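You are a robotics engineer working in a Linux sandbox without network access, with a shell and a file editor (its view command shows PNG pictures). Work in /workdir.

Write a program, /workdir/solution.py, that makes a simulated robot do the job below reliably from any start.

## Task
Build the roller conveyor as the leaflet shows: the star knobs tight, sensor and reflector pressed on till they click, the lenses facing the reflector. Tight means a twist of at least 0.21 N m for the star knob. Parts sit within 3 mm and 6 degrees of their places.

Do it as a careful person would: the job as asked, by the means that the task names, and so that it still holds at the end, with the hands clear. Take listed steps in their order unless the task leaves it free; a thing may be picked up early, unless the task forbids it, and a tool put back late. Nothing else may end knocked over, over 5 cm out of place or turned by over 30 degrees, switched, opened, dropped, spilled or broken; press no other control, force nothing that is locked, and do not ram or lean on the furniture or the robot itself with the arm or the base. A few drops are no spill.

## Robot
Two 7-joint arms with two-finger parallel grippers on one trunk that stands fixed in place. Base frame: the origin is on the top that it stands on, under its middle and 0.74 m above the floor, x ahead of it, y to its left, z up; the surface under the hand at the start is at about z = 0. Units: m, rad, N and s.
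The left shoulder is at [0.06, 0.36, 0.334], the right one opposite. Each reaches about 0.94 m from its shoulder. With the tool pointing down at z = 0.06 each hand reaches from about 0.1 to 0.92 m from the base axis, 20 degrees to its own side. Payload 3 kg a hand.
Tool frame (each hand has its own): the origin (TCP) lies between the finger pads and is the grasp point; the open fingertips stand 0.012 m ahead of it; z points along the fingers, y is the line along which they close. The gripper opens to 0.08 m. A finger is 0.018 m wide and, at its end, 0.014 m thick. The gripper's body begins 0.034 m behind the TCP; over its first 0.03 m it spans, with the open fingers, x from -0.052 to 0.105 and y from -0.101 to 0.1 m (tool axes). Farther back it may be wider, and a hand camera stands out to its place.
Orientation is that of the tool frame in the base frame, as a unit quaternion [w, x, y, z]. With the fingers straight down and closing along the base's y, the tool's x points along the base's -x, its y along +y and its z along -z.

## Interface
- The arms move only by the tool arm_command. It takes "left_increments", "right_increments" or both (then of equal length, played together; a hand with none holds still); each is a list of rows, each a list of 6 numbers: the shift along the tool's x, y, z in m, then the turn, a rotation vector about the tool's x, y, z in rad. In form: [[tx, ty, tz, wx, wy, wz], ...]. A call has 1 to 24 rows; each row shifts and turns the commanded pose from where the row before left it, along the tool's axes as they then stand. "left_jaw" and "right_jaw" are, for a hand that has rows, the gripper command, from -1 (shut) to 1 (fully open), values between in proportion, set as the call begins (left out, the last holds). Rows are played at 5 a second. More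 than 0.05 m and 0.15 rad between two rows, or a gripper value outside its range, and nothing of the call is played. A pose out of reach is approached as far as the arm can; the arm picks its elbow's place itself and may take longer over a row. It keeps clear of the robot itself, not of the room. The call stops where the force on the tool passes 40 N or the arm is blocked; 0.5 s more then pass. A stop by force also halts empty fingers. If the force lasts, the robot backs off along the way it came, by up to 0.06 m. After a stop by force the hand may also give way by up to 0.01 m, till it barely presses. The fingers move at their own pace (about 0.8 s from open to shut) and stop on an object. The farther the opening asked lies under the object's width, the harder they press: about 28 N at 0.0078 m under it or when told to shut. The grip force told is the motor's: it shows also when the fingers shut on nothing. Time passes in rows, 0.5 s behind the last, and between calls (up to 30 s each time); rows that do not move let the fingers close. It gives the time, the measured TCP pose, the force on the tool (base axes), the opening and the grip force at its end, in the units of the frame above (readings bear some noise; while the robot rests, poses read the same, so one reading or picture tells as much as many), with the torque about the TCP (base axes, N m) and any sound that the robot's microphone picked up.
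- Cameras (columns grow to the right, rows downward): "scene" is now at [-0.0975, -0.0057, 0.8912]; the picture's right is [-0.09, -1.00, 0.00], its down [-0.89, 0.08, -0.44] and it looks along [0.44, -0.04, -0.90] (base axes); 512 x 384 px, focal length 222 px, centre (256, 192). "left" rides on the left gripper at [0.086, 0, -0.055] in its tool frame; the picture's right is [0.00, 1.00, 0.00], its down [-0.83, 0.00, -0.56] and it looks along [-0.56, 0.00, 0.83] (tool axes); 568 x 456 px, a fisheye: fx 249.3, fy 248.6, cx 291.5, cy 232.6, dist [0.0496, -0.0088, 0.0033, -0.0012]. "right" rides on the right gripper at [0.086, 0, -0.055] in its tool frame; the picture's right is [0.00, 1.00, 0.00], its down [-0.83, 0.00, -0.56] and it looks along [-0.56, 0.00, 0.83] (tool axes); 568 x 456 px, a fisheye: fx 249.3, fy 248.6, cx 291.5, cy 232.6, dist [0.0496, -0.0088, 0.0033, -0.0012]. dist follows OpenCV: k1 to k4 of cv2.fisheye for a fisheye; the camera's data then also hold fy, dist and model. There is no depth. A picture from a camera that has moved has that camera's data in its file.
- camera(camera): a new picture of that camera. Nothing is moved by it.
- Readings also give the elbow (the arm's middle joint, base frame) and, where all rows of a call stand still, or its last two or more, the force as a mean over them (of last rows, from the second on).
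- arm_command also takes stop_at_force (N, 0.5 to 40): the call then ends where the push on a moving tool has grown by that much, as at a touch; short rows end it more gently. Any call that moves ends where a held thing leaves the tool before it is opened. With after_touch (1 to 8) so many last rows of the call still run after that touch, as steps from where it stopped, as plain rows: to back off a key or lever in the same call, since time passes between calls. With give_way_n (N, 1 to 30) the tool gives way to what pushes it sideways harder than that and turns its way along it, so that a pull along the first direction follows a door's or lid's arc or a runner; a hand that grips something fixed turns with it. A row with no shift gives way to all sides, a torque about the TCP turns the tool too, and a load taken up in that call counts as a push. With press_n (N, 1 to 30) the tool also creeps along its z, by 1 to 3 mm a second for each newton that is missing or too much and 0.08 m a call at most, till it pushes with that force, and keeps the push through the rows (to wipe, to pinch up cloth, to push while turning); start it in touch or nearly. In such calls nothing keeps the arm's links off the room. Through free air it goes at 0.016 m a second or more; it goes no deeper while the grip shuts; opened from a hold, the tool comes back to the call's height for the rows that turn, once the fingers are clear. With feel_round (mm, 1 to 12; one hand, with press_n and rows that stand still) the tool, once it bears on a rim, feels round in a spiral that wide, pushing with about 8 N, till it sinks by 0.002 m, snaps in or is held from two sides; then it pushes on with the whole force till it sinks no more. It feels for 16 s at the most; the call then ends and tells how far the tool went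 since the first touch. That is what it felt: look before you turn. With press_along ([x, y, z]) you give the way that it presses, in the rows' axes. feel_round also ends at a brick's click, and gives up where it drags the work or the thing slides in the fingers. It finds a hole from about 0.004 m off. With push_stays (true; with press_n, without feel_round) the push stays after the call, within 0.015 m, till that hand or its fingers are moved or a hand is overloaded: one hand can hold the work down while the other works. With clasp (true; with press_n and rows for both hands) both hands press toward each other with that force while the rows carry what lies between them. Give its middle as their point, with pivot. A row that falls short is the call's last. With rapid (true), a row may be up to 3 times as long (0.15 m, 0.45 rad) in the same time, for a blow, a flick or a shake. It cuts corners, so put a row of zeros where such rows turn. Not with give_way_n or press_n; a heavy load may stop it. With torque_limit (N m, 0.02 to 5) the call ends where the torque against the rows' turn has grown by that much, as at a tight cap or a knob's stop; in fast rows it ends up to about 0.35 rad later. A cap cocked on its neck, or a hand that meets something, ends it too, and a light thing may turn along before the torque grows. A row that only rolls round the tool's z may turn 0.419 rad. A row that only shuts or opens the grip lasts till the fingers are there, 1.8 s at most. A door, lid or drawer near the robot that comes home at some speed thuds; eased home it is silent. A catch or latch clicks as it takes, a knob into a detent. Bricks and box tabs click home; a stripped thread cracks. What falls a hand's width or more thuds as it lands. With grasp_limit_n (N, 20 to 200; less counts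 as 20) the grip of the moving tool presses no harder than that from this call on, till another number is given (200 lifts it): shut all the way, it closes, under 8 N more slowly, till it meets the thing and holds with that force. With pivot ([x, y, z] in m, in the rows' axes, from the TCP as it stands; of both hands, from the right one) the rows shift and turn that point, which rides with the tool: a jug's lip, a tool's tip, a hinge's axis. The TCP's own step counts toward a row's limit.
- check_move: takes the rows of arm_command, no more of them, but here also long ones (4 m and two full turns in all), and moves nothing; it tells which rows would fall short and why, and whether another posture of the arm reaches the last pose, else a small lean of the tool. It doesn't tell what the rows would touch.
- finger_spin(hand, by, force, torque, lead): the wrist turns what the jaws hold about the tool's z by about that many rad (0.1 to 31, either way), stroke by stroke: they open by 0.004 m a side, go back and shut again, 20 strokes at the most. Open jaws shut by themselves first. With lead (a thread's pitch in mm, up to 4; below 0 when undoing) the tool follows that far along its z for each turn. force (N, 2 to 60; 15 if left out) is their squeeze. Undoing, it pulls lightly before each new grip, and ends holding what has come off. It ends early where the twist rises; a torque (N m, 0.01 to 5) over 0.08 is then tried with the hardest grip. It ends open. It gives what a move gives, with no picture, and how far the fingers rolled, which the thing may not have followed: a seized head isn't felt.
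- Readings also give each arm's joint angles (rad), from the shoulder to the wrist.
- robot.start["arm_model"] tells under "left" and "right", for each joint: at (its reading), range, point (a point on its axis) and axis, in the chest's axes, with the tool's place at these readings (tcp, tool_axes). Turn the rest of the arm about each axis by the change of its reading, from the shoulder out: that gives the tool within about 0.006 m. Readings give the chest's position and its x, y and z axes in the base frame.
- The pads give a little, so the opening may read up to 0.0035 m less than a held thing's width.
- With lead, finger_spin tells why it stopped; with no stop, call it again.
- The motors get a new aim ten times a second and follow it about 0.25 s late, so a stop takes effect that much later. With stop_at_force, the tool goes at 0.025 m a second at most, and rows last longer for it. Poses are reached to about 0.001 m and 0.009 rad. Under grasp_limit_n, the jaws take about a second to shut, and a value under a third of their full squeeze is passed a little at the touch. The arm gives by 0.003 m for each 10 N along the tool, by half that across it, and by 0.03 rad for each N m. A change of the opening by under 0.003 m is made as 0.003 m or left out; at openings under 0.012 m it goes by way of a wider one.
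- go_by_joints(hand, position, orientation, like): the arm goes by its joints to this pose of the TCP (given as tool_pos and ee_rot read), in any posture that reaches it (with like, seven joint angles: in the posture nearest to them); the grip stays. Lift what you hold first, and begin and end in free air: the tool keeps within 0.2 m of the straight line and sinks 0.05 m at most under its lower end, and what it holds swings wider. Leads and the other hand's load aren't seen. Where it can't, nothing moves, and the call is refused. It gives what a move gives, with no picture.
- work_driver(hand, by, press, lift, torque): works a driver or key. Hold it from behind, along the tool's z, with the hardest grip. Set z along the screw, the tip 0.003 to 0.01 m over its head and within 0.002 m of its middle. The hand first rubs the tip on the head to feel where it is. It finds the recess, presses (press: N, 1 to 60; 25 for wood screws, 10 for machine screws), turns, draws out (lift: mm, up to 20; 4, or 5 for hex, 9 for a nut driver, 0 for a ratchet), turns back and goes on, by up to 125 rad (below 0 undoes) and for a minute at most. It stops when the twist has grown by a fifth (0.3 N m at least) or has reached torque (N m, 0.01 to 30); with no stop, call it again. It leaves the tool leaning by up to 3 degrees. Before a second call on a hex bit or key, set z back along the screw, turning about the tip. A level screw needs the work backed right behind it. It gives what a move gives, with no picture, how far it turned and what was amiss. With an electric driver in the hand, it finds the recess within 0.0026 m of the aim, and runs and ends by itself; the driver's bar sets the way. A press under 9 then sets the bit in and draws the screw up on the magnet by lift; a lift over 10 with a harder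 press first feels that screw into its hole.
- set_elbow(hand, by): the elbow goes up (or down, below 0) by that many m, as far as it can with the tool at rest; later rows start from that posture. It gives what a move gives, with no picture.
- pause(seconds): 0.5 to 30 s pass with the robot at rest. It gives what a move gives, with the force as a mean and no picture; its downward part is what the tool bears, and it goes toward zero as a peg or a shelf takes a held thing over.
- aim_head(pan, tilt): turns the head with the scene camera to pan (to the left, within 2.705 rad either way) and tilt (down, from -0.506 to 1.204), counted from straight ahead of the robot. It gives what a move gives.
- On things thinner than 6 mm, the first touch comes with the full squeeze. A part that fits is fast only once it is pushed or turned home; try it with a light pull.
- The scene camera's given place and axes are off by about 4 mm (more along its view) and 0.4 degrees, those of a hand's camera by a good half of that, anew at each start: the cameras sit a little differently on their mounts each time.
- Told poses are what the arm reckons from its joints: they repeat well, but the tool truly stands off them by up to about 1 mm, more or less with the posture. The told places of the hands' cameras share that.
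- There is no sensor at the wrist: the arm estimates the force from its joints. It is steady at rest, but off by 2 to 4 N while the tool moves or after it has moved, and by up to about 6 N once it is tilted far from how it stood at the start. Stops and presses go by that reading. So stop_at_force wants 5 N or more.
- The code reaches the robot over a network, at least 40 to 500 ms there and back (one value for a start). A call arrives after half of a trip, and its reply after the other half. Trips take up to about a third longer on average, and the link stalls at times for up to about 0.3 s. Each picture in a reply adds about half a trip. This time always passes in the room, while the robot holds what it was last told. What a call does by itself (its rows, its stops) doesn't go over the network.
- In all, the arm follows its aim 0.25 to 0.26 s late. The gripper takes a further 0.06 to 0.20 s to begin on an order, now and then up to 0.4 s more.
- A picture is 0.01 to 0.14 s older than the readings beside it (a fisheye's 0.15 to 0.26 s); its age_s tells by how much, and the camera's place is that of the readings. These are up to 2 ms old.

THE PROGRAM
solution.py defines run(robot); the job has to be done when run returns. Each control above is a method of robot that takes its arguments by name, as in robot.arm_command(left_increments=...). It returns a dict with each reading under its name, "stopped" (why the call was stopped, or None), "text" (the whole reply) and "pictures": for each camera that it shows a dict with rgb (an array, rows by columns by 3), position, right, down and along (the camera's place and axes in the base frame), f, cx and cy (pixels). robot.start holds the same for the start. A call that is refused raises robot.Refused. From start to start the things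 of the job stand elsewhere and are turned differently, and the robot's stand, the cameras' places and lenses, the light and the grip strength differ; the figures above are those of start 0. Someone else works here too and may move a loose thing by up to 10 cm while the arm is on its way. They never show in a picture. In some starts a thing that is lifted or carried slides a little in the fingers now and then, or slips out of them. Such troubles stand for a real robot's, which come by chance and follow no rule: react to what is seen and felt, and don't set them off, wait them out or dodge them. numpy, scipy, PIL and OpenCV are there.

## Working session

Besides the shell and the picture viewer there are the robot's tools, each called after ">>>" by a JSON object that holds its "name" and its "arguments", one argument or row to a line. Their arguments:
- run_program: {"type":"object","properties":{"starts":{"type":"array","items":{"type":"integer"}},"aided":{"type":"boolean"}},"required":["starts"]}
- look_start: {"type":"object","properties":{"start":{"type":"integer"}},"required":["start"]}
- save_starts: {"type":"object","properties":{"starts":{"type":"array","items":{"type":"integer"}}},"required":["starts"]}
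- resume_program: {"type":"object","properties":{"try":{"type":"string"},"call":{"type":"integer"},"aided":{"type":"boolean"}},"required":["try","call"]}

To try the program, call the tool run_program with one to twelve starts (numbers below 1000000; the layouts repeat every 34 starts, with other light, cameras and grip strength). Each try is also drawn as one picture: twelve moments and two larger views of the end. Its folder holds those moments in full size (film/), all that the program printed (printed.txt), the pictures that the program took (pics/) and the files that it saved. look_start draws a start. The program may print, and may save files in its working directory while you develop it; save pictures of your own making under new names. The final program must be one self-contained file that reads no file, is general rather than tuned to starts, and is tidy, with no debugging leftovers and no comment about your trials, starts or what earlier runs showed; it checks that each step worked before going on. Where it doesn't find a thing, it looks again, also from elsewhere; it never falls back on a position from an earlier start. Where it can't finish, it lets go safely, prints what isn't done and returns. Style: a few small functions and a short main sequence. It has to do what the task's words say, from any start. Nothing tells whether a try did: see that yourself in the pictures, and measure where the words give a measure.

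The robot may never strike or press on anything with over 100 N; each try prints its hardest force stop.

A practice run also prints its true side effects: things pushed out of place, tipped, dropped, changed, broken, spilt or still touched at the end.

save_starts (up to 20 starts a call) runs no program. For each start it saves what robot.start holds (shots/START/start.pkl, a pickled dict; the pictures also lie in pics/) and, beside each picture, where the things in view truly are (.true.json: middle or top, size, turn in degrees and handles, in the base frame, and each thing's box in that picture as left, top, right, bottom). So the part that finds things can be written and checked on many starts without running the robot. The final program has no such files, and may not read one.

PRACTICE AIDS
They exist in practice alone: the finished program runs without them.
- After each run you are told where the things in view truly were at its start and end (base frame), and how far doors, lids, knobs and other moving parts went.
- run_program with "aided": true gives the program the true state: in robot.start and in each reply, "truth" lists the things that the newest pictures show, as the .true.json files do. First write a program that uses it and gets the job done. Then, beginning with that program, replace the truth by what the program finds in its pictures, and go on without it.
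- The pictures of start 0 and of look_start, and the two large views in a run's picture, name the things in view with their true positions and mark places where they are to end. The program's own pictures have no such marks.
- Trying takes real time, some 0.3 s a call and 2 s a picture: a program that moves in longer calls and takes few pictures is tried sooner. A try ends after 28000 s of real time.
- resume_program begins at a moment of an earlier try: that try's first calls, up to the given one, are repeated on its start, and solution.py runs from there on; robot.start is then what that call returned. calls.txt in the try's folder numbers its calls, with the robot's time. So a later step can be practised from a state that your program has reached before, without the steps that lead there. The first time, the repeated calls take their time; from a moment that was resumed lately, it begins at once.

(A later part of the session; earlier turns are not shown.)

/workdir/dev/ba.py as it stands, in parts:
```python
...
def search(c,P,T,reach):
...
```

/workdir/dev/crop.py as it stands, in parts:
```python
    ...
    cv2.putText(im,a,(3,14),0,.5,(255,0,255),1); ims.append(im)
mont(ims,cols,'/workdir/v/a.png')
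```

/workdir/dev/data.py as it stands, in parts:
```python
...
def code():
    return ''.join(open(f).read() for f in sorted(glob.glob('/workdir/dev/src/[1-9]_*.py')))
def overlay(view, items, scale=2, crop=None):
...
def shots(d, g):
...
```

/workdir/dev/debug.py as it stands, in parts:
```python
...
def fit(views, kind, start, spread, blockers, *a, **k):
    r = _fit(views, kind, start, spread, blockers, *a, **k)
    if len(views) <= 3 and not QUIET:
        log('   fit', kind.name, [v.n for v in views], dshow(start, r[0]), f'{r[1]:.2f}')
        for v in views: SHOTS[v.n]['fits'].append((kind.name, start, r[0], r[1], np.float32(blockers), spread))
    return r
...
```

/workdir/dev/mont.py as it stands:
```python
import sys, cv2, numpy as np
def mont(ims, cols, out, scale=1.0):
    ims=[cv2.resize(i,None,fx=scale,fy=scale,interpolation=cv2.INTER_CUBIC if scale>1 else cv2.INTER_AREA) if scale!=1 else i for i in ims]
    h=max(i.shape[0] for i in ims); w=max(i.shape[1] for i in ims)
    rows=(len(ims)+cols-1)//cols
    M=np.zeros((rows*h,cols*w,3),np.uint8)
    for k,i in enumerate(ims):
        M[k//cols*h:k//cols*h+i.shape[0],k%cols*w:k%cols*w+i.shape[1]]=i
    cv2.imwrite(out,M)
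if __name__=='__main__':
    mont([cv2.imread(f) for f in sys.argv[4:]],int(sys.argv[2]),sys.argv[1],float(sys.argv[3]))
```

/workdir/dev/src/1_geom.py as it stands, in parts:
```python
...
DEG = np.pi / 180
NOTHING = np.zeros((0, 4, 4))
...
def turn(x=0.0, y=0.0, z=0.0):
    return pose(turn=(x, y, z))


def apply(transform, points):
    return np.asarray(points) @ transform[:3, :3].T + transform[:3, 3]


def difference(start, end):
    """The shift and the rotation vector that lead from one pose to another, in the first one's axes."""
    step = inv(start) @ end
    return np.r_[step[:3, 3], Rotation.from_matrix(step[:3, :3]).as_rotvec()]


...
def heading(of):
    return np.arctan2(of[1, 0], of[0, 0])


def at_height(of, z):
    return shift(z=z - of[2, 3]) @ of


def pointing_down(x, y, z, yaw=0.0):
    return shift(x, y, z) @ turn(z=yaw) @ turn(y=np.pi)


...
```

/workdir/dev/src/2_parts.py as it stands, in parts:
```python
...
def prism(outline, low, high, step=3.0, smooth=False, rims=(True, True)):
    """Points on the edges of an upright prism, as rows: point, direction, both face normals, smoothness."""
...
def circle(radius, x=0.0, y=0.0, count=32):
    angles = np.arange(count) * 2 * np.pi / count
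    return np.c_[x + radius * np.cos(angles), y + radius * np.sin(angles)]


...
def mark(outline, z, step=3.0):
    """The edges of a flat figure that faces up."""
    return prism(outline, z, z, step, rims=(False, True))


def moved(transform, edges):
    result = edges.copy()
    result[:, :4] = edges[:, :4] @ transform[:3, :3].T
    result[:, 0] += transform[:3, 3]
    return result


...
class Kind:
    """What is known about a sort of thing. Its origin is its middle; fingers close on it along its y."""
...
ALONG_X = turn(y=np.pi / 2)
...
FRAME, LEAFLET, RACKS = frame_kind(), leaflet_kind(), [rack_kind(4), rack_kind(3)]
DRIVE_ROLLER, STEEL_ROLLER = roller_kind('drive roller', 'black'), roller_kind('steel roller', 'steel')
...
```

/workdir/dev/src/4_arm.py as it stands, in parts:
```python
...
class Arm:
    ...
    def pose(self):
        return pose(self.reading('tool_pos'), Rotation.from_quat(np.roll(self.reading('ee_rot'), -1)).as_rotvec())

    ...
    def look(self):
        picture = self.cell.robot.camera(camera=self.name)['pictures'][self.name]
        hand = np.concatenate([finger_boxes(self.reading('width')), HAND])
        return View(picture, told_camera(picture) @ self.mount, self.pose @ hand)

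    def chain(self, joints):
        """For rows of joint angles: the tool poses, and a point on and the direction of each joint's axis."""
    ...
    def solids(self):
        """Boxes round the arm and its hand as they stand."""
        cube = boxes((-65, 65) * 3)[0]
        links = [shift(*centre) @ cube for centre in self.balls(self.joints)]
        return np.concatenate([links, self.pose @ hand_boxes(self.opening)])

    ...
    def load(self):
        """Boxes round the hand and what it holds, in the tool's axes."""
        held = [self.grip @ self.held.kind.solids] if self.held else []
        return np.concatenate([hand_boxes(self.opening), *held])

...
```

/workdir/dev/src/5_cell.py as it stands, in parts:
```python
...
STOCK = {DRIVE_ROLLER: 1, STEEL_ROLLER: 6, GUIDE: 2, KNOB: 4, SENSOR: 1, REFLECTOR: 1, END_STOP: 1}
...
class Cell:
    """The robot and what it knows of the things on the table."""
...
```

```bash
cd /workdir && cat > /tmp/a.py <<'E'
import sys,re; sys.path.insert(0,'dev')
from data import *
exec(code())
np.set_printoptions(precision=0,suppress=True,linewidth=200)
class R: start=pickle.load(open('shots/5/start.pkl','rb'))
cell=Cell(R)
for name,goal,tr,t in pickle.load(open('runs/015_start5/cm.pkl','rb')):
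    if name!='right': continue
    arm=cell.arms[1]; s=1
    m=re.search(r'row (\d): ([^;]*); short by ([\d.]+) m and ([\d.]+)',t)
    A=pointing_down(0.38,0.1,0.22); B=at_height(goal,0.22); yaw=heading(goal@turn(y=np.pi))
    if m:
        if m[1]=='2': A,B=B,goal
        w=difference(A,B); f=1-float(m[3])/norm(w[:3]); P=A@pose(w[:3]*f,w[3:]*f)
    else: P=goal
    if not m and goal[1,3]<0.15: continue
    pts=apply(P,[(0,0,-.07),(0,.1,-.07),(0,-.1,-.07),(.094,0,-.066)])
    d=norm(pts[:,:2]-(0.06,0.36),axis=1)*1000
    print(goal[:2,3]*1000,round(yaw,1),(m[1],m[2][-14:]) if m else 'OK',P[:3,3]*1000,'axis',d[0].round(),'end',d[1:3].min().round(),'cam',d[3].round())
E
python3 /tmp/a.py
```

```text
[170. 220.] -0.7 ('1', ' the other arm') [208. 198. 220.] axis 219.0 end 217.0 cam 131.0
[170. 220.] 0.0 ('1', ' the other arm') [180. 214. 220.] axis 189.0 end 129.0 cam 148.0
[170. 220.] 0.7 ('1', ' the other arm') [211. 197. 220.] axis 222.0 end 125.0 cam 225.0
[170. 300.] -0.7 ('1', ' the other arm') [224. 249. 220.] axis 198.0 end 215.0 cam 104.0
[170. 300.] 0.0 ('1', ' the other arm') [226. 247. 220.] axis 201.0 end 166.0 cam 134.0
[170. 300.] 0.7 ('1', ' the other arm') [202. 270. 220.] axis 168.0 end 86.0 cam 157.0
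[170. 380.] -0.7 ('1', ' the other arm') [235. 294. 220.] axis 187.0 end 201.0 cam 94.0
[170. 380.] 0.0 ('1', ' the other arm') [234. 294. 220.] axis 186.0 end 178.0 cam 104.0
[170. 380.] 0.7 ('1', ' the other arm') [223. 310. 220.] axis 170.0 end 118.0 cam 127.0
[210. 220.] -0.7 ('1', ' the other arm') [217. 215. 220.] axis 213.0 end 229.0 cam 120.0
[210. 220.] 0.0 OK [210. 220.  30.] axis 205.0 end 155.0 cam 151.0
[210. 220.] 0.7 ('1', ' the other arm') [218. 214. 220.] axis 215.0 end 117.0 cam 221.0
[210. 300.] -0.7 ('1', ' the other arm') [229. 277. 220.] axis 189.0 end 198.0 cam 97.0
[210. 300.] 0.0 ('1', ' the other arm') [233. 273. 220.] axis 194.0 end 174.0 cam 118.0
[210. 300.] 0.7 ('2', "e robot's body") [210. 300. 121.] axis 162.0 end 87.0 cam 144.0
[210. 380.] -0.7 ('1', ' the other arm') [254. 307. 220.] axis 201.0 end 201.0 cam 113.0
[210. 380.] 0.0 ('1', ' the other arm') [228. 350. 220.] axis 168.0 end 191.0 cam 75.0
[210. 380.] 0.7 ('1', ' the other arm') [228. 350. 220.] axis 168.0 end 131.0 cam 113.0
[250. 220.] -0.7 OK [250. 220.  30.] axis 236.0 end 250.0 cam 142.0
[250. 220.] 0.0 OK [250. 220.  30.] axis 236.0 end 194.0 cam 170.0
[250. 220.] 0.7 OK [250. 220.  30.] axis 236.0 end 141.0 cam 233.0
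[250. 300.] -0.7 ('1', ' the other arm') [255. 292. 220.] axis 206.0 end 197.0 cam 122.0
[250. 300.] 0.0 ('2', "e robot's body") [250. 300.  97.] axis 199.0 end 194.0 cam 113.0
[250. 300.] 0.7 OK [250. 300.  30.] axis 199.0 end 127.0 cam 169.0
[250. 380.] -0.7 ('1', ' the other arm') [269. 340. 220.] axis 209.0 end 183.0 cam 135.0
[250. 380.] 0.0 ('2', ' the other arm') [250. 380. 220.] axis 191.0 end 206.0 cam 98.0
[250. 380.] 0.7 ('2', ' the other arm') [250. 380. 220.] axis 191.0 end 158.0 cam 125.0
```

```bash
cd /workdir && cat > /tmp/a.py <<'E'
import sys,re; sys.path.insert(0,'dev')
from data import *
exec(code())
np.set_printoptions(precision=0,suppress=True,linewidth=200)
class R: start=pickle.load(open('shots/5/start.pkl','rb'))
cell=Cell(R)
L=cell.arms[0]; ql=np.array([-1.436, -0.677, 0.375, 2.587, 0.248, 1.206, -0.63])
pl=L.chain(ql[None])[1][0]; print(pl*1000); print(L.chain(ql[None])[2][0][1]*100)
seg=lambda a,b:np.linspace(a,b,20)
for name,goal,tr,t in pickle.load(open('runs/015_start5/cm.pkl','rb')):
    if name!='right': continue
    arm=cell.arms[1]
    m=re.search(r'row (\d): ([^;]*); short by ([\d.]+) m and ([\d.]+)',t)
    A=pointing_down(0.38,0.1,0.22); B=at_height(goal,0.22); yaw=heading(goal@turn(y=np.pi))
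    if m:
        if 'other' not in m[2]: continue
        if m[1]=='2': A,B=B,goal
        w=difference(A,B); f=1-float(m[3])/norm(w[:3]); P=A@pose(w[:3]*f,w[3:]*f)
    else: P=B
    if not m and goal[1,3]<0.15: continue
    tools,pts,_=arm.chain(tr); k=np.argmin(norm(tools[:,:3,3]-P[:3,3],axis=1)); p=pts[k]
    d=lambda a,b:round(norm(a[:,None]-b,axis=2).min()*1000)
    hand=apply(P,seg((0,0,-.06),(0,0,-.25))); cam=apply(P,[(.094,0,-.066)]); ends=apply(P,seg((0,-.1,-.07),(0,.1,-.07)))
    col=seg((.06,.36,.14),pl[1]); up=seg(pl[1],pl[2])
    print(goal[:2,3]*1000,round(yaw,1),'NO' if m else 'OK','| axis',d(hand,col),d(hand,up),'| fore',d(seg(p[3],p[4]),up),d(seg(p[3],p[4]),seg(pl[2],pl[3])),'| wrist',d(seg(p[4],p[6]),up),'| cam',d(cam,col),'end',d(ends,col))
E
python3 /tmp/a.py
```

```text
[[ 60. 360. 334.]
 [ 60. 360. 334.]
 [ 33. 164. 580.]
 [ 71. 219. 628.]
 [221. 577. 566.]
 [221. 577. 566.]
 [250. 660. 460.]]
[-99.  13.   0.]
[170. 220.] -0.7 NO | axis 220 170 | fore 204 222 | wrist 200 | cam 131 end 212
[170. 220.] 0.0 NO | axis 189 140 | fore 191 213 | wrist 183 | cam 148 end 129
[170. 220.] 0.7 NO | axis 222 173 | fore 221 237 | wrist 217 | cam 225 end 125
[170. 300.] -0.7 NO | axis 198 177 | fore 202 226 | wrist 196 | cam 104 end 197
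[170. 300.] 0.0 NO | axis 201 179 | fore 203 229 | wrist 196 | cam 134 end 166
[170. 300.] 0.7 NO | axis 168 153 | fore 175 212 | wrist 161 | cam 157 end 86
[170. 380.] -0.7 NO | axis 187 182 | fore 200 228 | wrist 194 | cam 94 end 186
[170. 380.] 0.0 NO | axis 186 181 | fore 202 232 | wrist 194 | cam 104 end 174
[170. 380.] 0.7 NO | axis 170 168 | fore 190 227 | wrist 178 | cam 127 end 118
[210. 220.] -0.7 NO | axis 213 175 | fore 200 221 | wrist 196 | cam 120 end 213
[210. 220.] 0.0 OK | axis 205 168 | fore 202 224 | wrist 196 | cam 151 end 155
[210. 220.] 0.7 NO | axis 215 177 | fore 219 238 | wrist 214 | cam 221 end 118
[210. 300.] -0.7 NO | axis 189 179 | fore 199 226 | wrist 194 | cam 97 end 186
[210. 300.] 0.0 NO | axis 194 183 | fore 202 230 | wrist 194 | cam 118 end 173
[210. 380.] -0.7 NO | axis 201 200 | fore 201 230 | wrist 196 | cam 113 end 195
[210. 380.] 0.0 NO | axis 168 169 | fore 180 220 | wrist 171 | cam 75 end 168
[210. 380.] 0.7 NO | axis 168 169 | fore 183 225 | wrist 171 | cam 113 end 131
[250. 220.] -0.7 OK | axis 236 207 | fore 228 244 | wrist 228 | cam 142 end 236
[250. 220.] 0.0 OK | axis 236 207 | fore 231 248 | wrist 229 | cam 170 end 194
[250. 220.] 0.7 OK | axis 236 207 | fore 233 252 | wrist 229 | cam 233 end 141
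[250. 300.] -0.7 NO | axis 206 202 | fore 203 230 | wrist 200 | cam 122 end 195
[250. 300.] 0.7 OK | axis 199 196 | fore 210 242 | wrist 200 | cam 169 end 127
[250. 380.] -0.7 NO | axis 210 210 | fore 208 235 | wrist 207 | cam 135 end 183
[250. 380.] 0.0 NO | axis 191 191 | fore 191 230 | wrist 189 | cam 98 end 190
[250. 380.] 0.7 NO | axis 191 191 | fore 194 235 | wrist 189 | cam 125 end 158
```

```bash
cd /workdir && cat > dev/ov.py <<'E'
"""ov.py cols x0,x1,y0,y1 scale dir look[:fit index] ... : overlays of logged fits"""
import sys; sys.path.insert(0,'/workdir/dev')
from data import *
from mont import mont
exec(code())
K={k.name:k for k in [FRAME,LEAFLET,*STOCK]}
cols=int(sys.argv[1]); x0,x1,y0,y1=map(int,sys.argv[2].split(',')); sc=int(sys.argv[3]); ims=[]
for a in sys.argv[4:]:
    if a.startswith('runs'): V,st=shots(a,globals()); continue
    v=V[int(a.split(':')[0])]; fits=v.fits if ':' not in a else [v.fits[int(a.split(':')[1])]]
    im=overlay(v,[(K[f[0]].edges,f[2],np.concatenate([f[4],f[2]@K[f[0]].solids@np.diag([1,K[f[0]].fill,K[f[0]].fill,1])])) for f in fits],sc)[y0*sc:y1*sc,x0*sc:x1*sc].copy()
    cv2.putText(im,a,(3,14),0,.5,(0,255,255),1); ims.append(im)
mont(ims,cols,'/workdir/v/a.png')
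E
grep "fit.*roller" runs/010_start5/log.txt runs/010_start25/log.txt | cut -c15-140; python3 dev/ov.py 3 200,380,30,300 3 runs/010_start5 14:0 15:0 22:0
```

```text
5/log.txt:[  76.5 #49]    fit drive roller [11] [ 0.38 -0.1  -0.56][-0.02  0.2  -0.2 ] 0.61
5/log.txt:[  78.0 #51]    fit drive roller [12] [-0.49 -0.18  0.58][ 0.01 -0.18 -0.02] 0.56
5/log.txt:[  78.0 #51]    fit drive roller [11, 12] [ 0.13  0.05 -0.15][0.07 0.02 0.01] 0.57
5/log.txt:[  82.9 #55]    fit drive roller [13] [ 0.41  0.06 -1.1 ][ 0.03 -0.88 -0.21] 0.50
5/log.txt:[  87.0 #58]    fit drive roller [14] [-0.53 -0.22  0.8 ][0.04 1.   0.09] 0.59
5/log.txt:[  88.3 #60]    fit drive roller [15] [-1.1   0.36  0.29][-0.    0.14  0.  ] 0.59
5/log.txt:[  98.0 #66]    fit drive roller [17] [-0.51  0.26  0.49][ 0.08  0.16 -0.18] 0.76
5/log.txt:[ 102.8 #69]    fit steel roller [18] [0.5  0.27 1.  ][-0.    0.24 -0.62] 0.69
5/log.txt:[ 104.3 #71]    fit steel roller [19] [-0.26 -0.26  0.5 ][-0.02 -0.26  0.05] 0.66
5/log.txt:[ 104.3 #71]    fit steel roller [18, 19] [-0.13  0.1   0.08][ 0.13 -0.3  -0.01] 0.68
5/log.txt:[ 109.1 #75]    fit steel roller [20] [ 0.37 -0.05  0.03][-0.    0.15  0.38] 0.63
5/log.txt:[ 113.9 #78]    fit steel roller [21] [-0.25  0.02 -0.25][0.   0.62 0.06] 0.54
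5/log.txt:[ 115.2 #80]    fit steel roller [22] [-0.69  0.11 -0.35][-0.    0.46  0.02] 0.54
5/log.txt:[ 119.8 #85]    fit steel roller [24] [ 0.13 -0.23 -0.12][ 0.12 -0.32 -0.28] 0.58
25/log.txt:[  90.2 #49]    fit drive roller [11] [-0.99 -0.57 -1.06][-0.02  0.37 -0.28] 0.74
25/log.txt:[  92.2 #51]    fit drive roller [12] [-0.85 -0.18  0.34][-0.01 -0.14  0.09] 0.67
25/log.txt:[  92.2 #51]    fit drive roller [11, 12] [ 0.55  0.07 -0.28][ 0.1  -0.02 -0.02] 0.69
25/log.txt:[  97.9 #55]    fit drive roller [13] [0.26 0.13 0.12][-0.01 -0.1   0.18] 0.58
25/log.txt:[ 103.2 #58]    fit drive roller [14] [ 0.44 -0.38  0.13][ 0.    0.13 -0.09] 0.56
25/log.txt:[ 105.0 #60]    fit drive roller [15] [-0.06 -0.17 -0.11][ 0.   -0.03  0.04] 0.57
25/log.txt:[ 111.2 #65]    fit drive roller [17] [-0.73 -0.21  1.31][-0.06  0.67 -0.03] 0.80
25/log.txt:[ 118.8 #68]    fit steel roller [18] [ 0.11 -1.19  0.13][-0.    0.23 -0.25] 0.66
25/log.txt:[ 120.8 #70]    fit steel roller [19] [ 0.24 -0.68 -0.27][ 0.   -0.89  0.23] 0.62
25/log.txt:[ 120.8 #70]    fit steel roller [18, 19] [ 0.06  0.07 -0.32][ 0.08 -0.25  0.1 ] 0.55
25/log.txt:[ 126.4 #74]    fit steel roller [20] [-0.9  -0.25  1.38][ 0.01  1.03 -0.06] 0.63
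25/log.txt:[ 132.3 #77]    fit steel roller [21] [ 0.75  0.13 -0.7 ][ 0.01 -0.93 -0.13] 0.55
25/log.txt:[ 134.1 #79]    fit steel roller [22] [ 0.03 -0.39  0.06][-0.01  0.23  0.26] 0.53
25/log.txt:[ 139.8 #84]    fit steel roller [24] [-0.86  0.38  1.53][ 0.12  1.02 -0.13] 0.61
```

View /workdir/v/a.png

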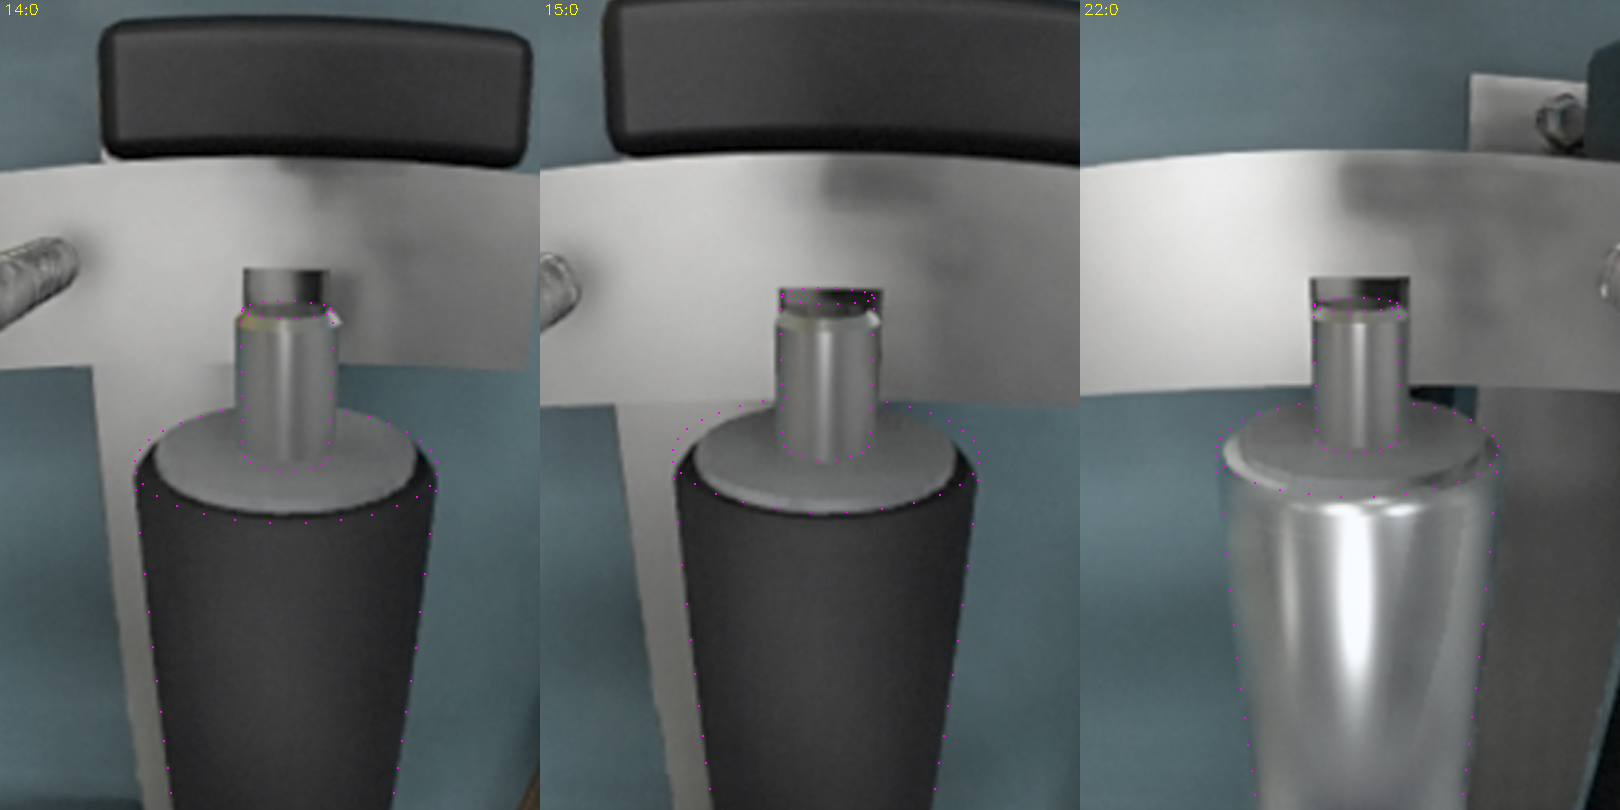

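```bash
cd /workdir && cat > /tmp/a.py <<'E'
import sys; sys.path.insert(0,'dev')
from data import *
from mont import mont
exec(code())
np.set_printoptions(precision=2,suppress=True,linewidth=200)
D=[]
for s in (5,25):
    V,_=shots(f'runs/010_start{s}',globals())
    for n in (13,14,15,20,21,22): D.append((V[n],V[13 if n<20 else 20].fits[0][1],V[13 if n<20 else 20].tool))
def kind(R,rc,xc,xs,ra,xt,ch):
    parts=[prism(circle(R),-xs,xs,4,True,(False,False)),prism(circle(rc,count=48),-xc,xc,500,True)]
    parts[1]=parts[1][parts[1][:,4,0]==0]
    for s in (1,-1):
        flip=turn(x=np.pi*(s<0))
        parts+=[moved(flip,prism(circle(ra,count=16),xc,xt-ch,1.5,True,(True,False))),moved(flip,mark(circle(ra-ch,count=16),xt))]
    return Kind('r',moved(ALONG_X,np.concatenate(parts)),DRIVE_ROLLER.solids@np.diag([.97,1,1,1]),[],0.02,fill=.85)
def ev(p,verbose=False):
    k=kind(*p) if not isinstance(p,Kind) else p; out=[]
    for v,P,T in D:
        st=v.tool@inv(T)@P
        r,sh=fit([v],k,st,(1.5,0.4,0.5,0.1,0.5,0.5),NOTHING,(10,7,5,3,2,1.5)); d=difference(st,r); out.append([*d[:3]*1000,*d[3:]/DEG,sh])
    out=np.array(out)
    if verbose: print(out)
    return out[:,6].mean()
print(ev(DRIVE_ROLLER,True))
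p=np.array([12.5,11,62.5,61,3.9,74,0.7]); best=ev(p)
for step in (0.4,0.2,0.1):
    for _ in range(2):
        for i in (0,1,2,4,5,6):
            for sg in (1,-1):
                q=p.copy(); q[i]+=sg*step; e=ev(q)
                if e>best: best,p=e,q; break
    print(p,best)
ev(p,True)
k=kind(*p); ims=[]
for v,P,T in (D[1],D[2],D[5]):
    r,_=fit([v],k,v.tool@inv(T)@P,(1.5,0.4,0.5,0.1,0.5,0.5),NOTHING,(10,7,5,3,2,1.5))
    ims.append(overlay(v,[(k.edges,r,r@k.solids@np.diag([1,.85,.85,1]))],3)[300:750,690:1080])
mont(ims,3,'v/a.png')
E
time python3 /tmp/a.py
```

```text
[[ 0.21  0.01 -0.58  0.   -0.4  -0.16  0.5 ]
 [-0.21 -0.16 -0.23  0.    0.16 -0.11  0.58]
 [-1.23  0.2  -0.03  0.    0.25 -0.11  0.6 ]
 [ 0.36 -0.05  0.02  0.    0.14  0.37  0.64]
 [ 0.21 -0.02 -0.13  0.    0.55  0.44  0.54]
 [-0.48  0.09 -0.35 -0.    0.98  0.48  0.53]
 [ 0.26  0.13  0.11 -0.   -0.09  0.18  0.58]
 [ 0.71 -0.25  0.22  0.    0.02  0.08  0.57]
 [ 0.65 -0.41  0.11 -0.    0.01  0.13  0.57]
 [-0.67 -0.21  1.13  0.    0.84 -0.11  0.6 ]
 [-0.03 -0.08  0.4   0.    0.1  -0.14  0.55]
 [ 0.21 -0.45  0.32 -0.    0.16  0.01  0.53]]
0.5660720270181485
[12.5 11.8 62.1 61.   3.9 74.   0.7] 0.6085170086476633
[12.5 11.8 62.3 61.   3.9 74.   0.7] 0.6149649369843698
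[12.5 11.8 62.3 61.   3.9 74.   0.7] 0.6149649369843698
[[ 0.13 -0.04 -0.19  0.   -0.42 -0.15  0.62]
 [ 0.04 -0.16 -0.34  0.   -0.31 -0.09  0.64]
 [ 0.12  0.18 -0.45  0.   -0.31 -0.06  0.64]
 [-0.09 -0.05 -0.22  0.    0.65  0.36  0.6 ]
 [ 0.07 -0.06  0.16  0.    0.47  0.3   0.54]
 [-0.28 -0.11  0.53  0.    0.57  0.28  0.5 ]
 [ 0.49  0.17 -0.05  0.   -0.67  0.06  0.63]
 [ 1.07 -0.27  0.02 -0.   -0.56  0.14  0.65]
 [ 0.95 -0.41 -0.05 -0.   -0.53  0.15  0.65]
 [-0.77 -0.25  1.36 -0.    0.73 -0.05  0.71]
 [-0.6  -0.21  1.18  0.    0.59 -0.07  0.62]
 [-0.48 -0.48  0.98 -0.    1.06 -0.02  0.58]]
real	0m10.223s
user	0m10.091s
sys	0m0.296s
```

View /workdir/v/a.png

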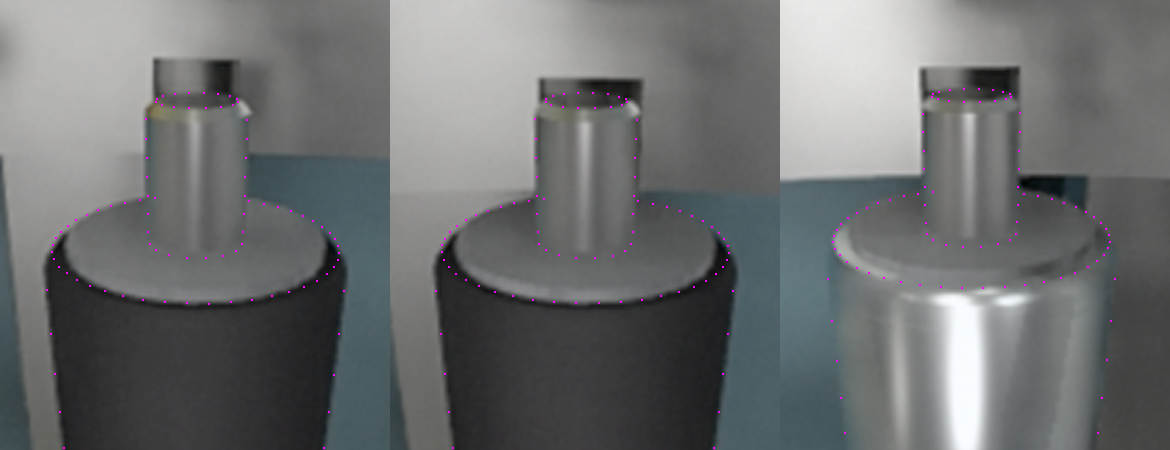

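```bash
cd /workdir && python3 - <<'E'
s=open('/tmp/a.py').read()
s=s[:s.index("print(ev(DRIVE")]+'''
for rc in (11,11.2):
  for xc in (62,62.4,62.8,63.2):
    print(rc,xc,[round(ev([12.5,rc,xc,61,3.9,74,ch]),3) for ch in (0.6,0.9)])
p=[12.5,11,62.5,61,3.9,74,.8]; ev(p,True)
k=kind(*p); ims=[]
for v,P,T in (D[1],D[2],D[5],D[7],D[10],D[11]):
    r,_=fit([v],k,v.tool@inv(T)@P,(1.5,0.4,0.5,0.1,0.5,0.5),NOTHING,(10,7,5,3,2,1.5))
    ims.append(overlay(v,[(k.edges,r,r@k.solids@np.diag([1,.85,.85,1]))],3)[330:680,690:1080])
mont(ims,3,'v/a.png')
'''
open('/tmp/a.py','w').write(s)
E
python3 /tmp/a.py
```

```text
11 62 [np.float64(0.541), np.float64(0.533)]
11 62.4 [np.float64(0.544), np.float64(0.546)]
11 62.8 [np.float64(0.6), np.float64(0.578)]
11 63.2 [np.float64(0.569), np.float64(0.565)]
11.2 62 [np.float64(0.523), np.float64(0.52)]
11.2 62.4 [np.float64(0.566), np.float64(0.559)]
11.2 62.8 [np.float64(0.587), np.float64(0.576)]
11.2 63.2 [np.float64(0.571), np.float64(0.561)]
[[-0.03 -0.    0.21 -0.    0.07 -0.12  0.52]
 [-0.09 -0.17  0.   -0.    0.15 -0.07  0.57]
 [-0.    0.16  0.1  -0.   -0.05 -0.07  0.57]
 [-0.11 -0.04 -0.12  0.    0.93  0.37  0.57]
 [ 0.29  0.04  0.11 -0.   -0.36  0.59  0.44]
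 [-0.38 -0.07 -0.02 -0.    1.61  0.39  0.48]
 [ 0.41  0.17  0.29 -0.   -0.3   0.07  0.57]
 [ 0.83 -0.26  0.11 -0.    0.29  0.13  0.62]
 [ 0.77 -0.41  0.29 -0.   -0.05  0.16  0.58]
 [-0.34 -0.22  0.5   0.    0.02 -0.07  0.61]
 [-0.27 -0.13  0.54 -0.    0.01 -0.11  0.54]
 [-0.01 -0.38 -0.02 -0.    0.4  -0.04  0.55]]
```

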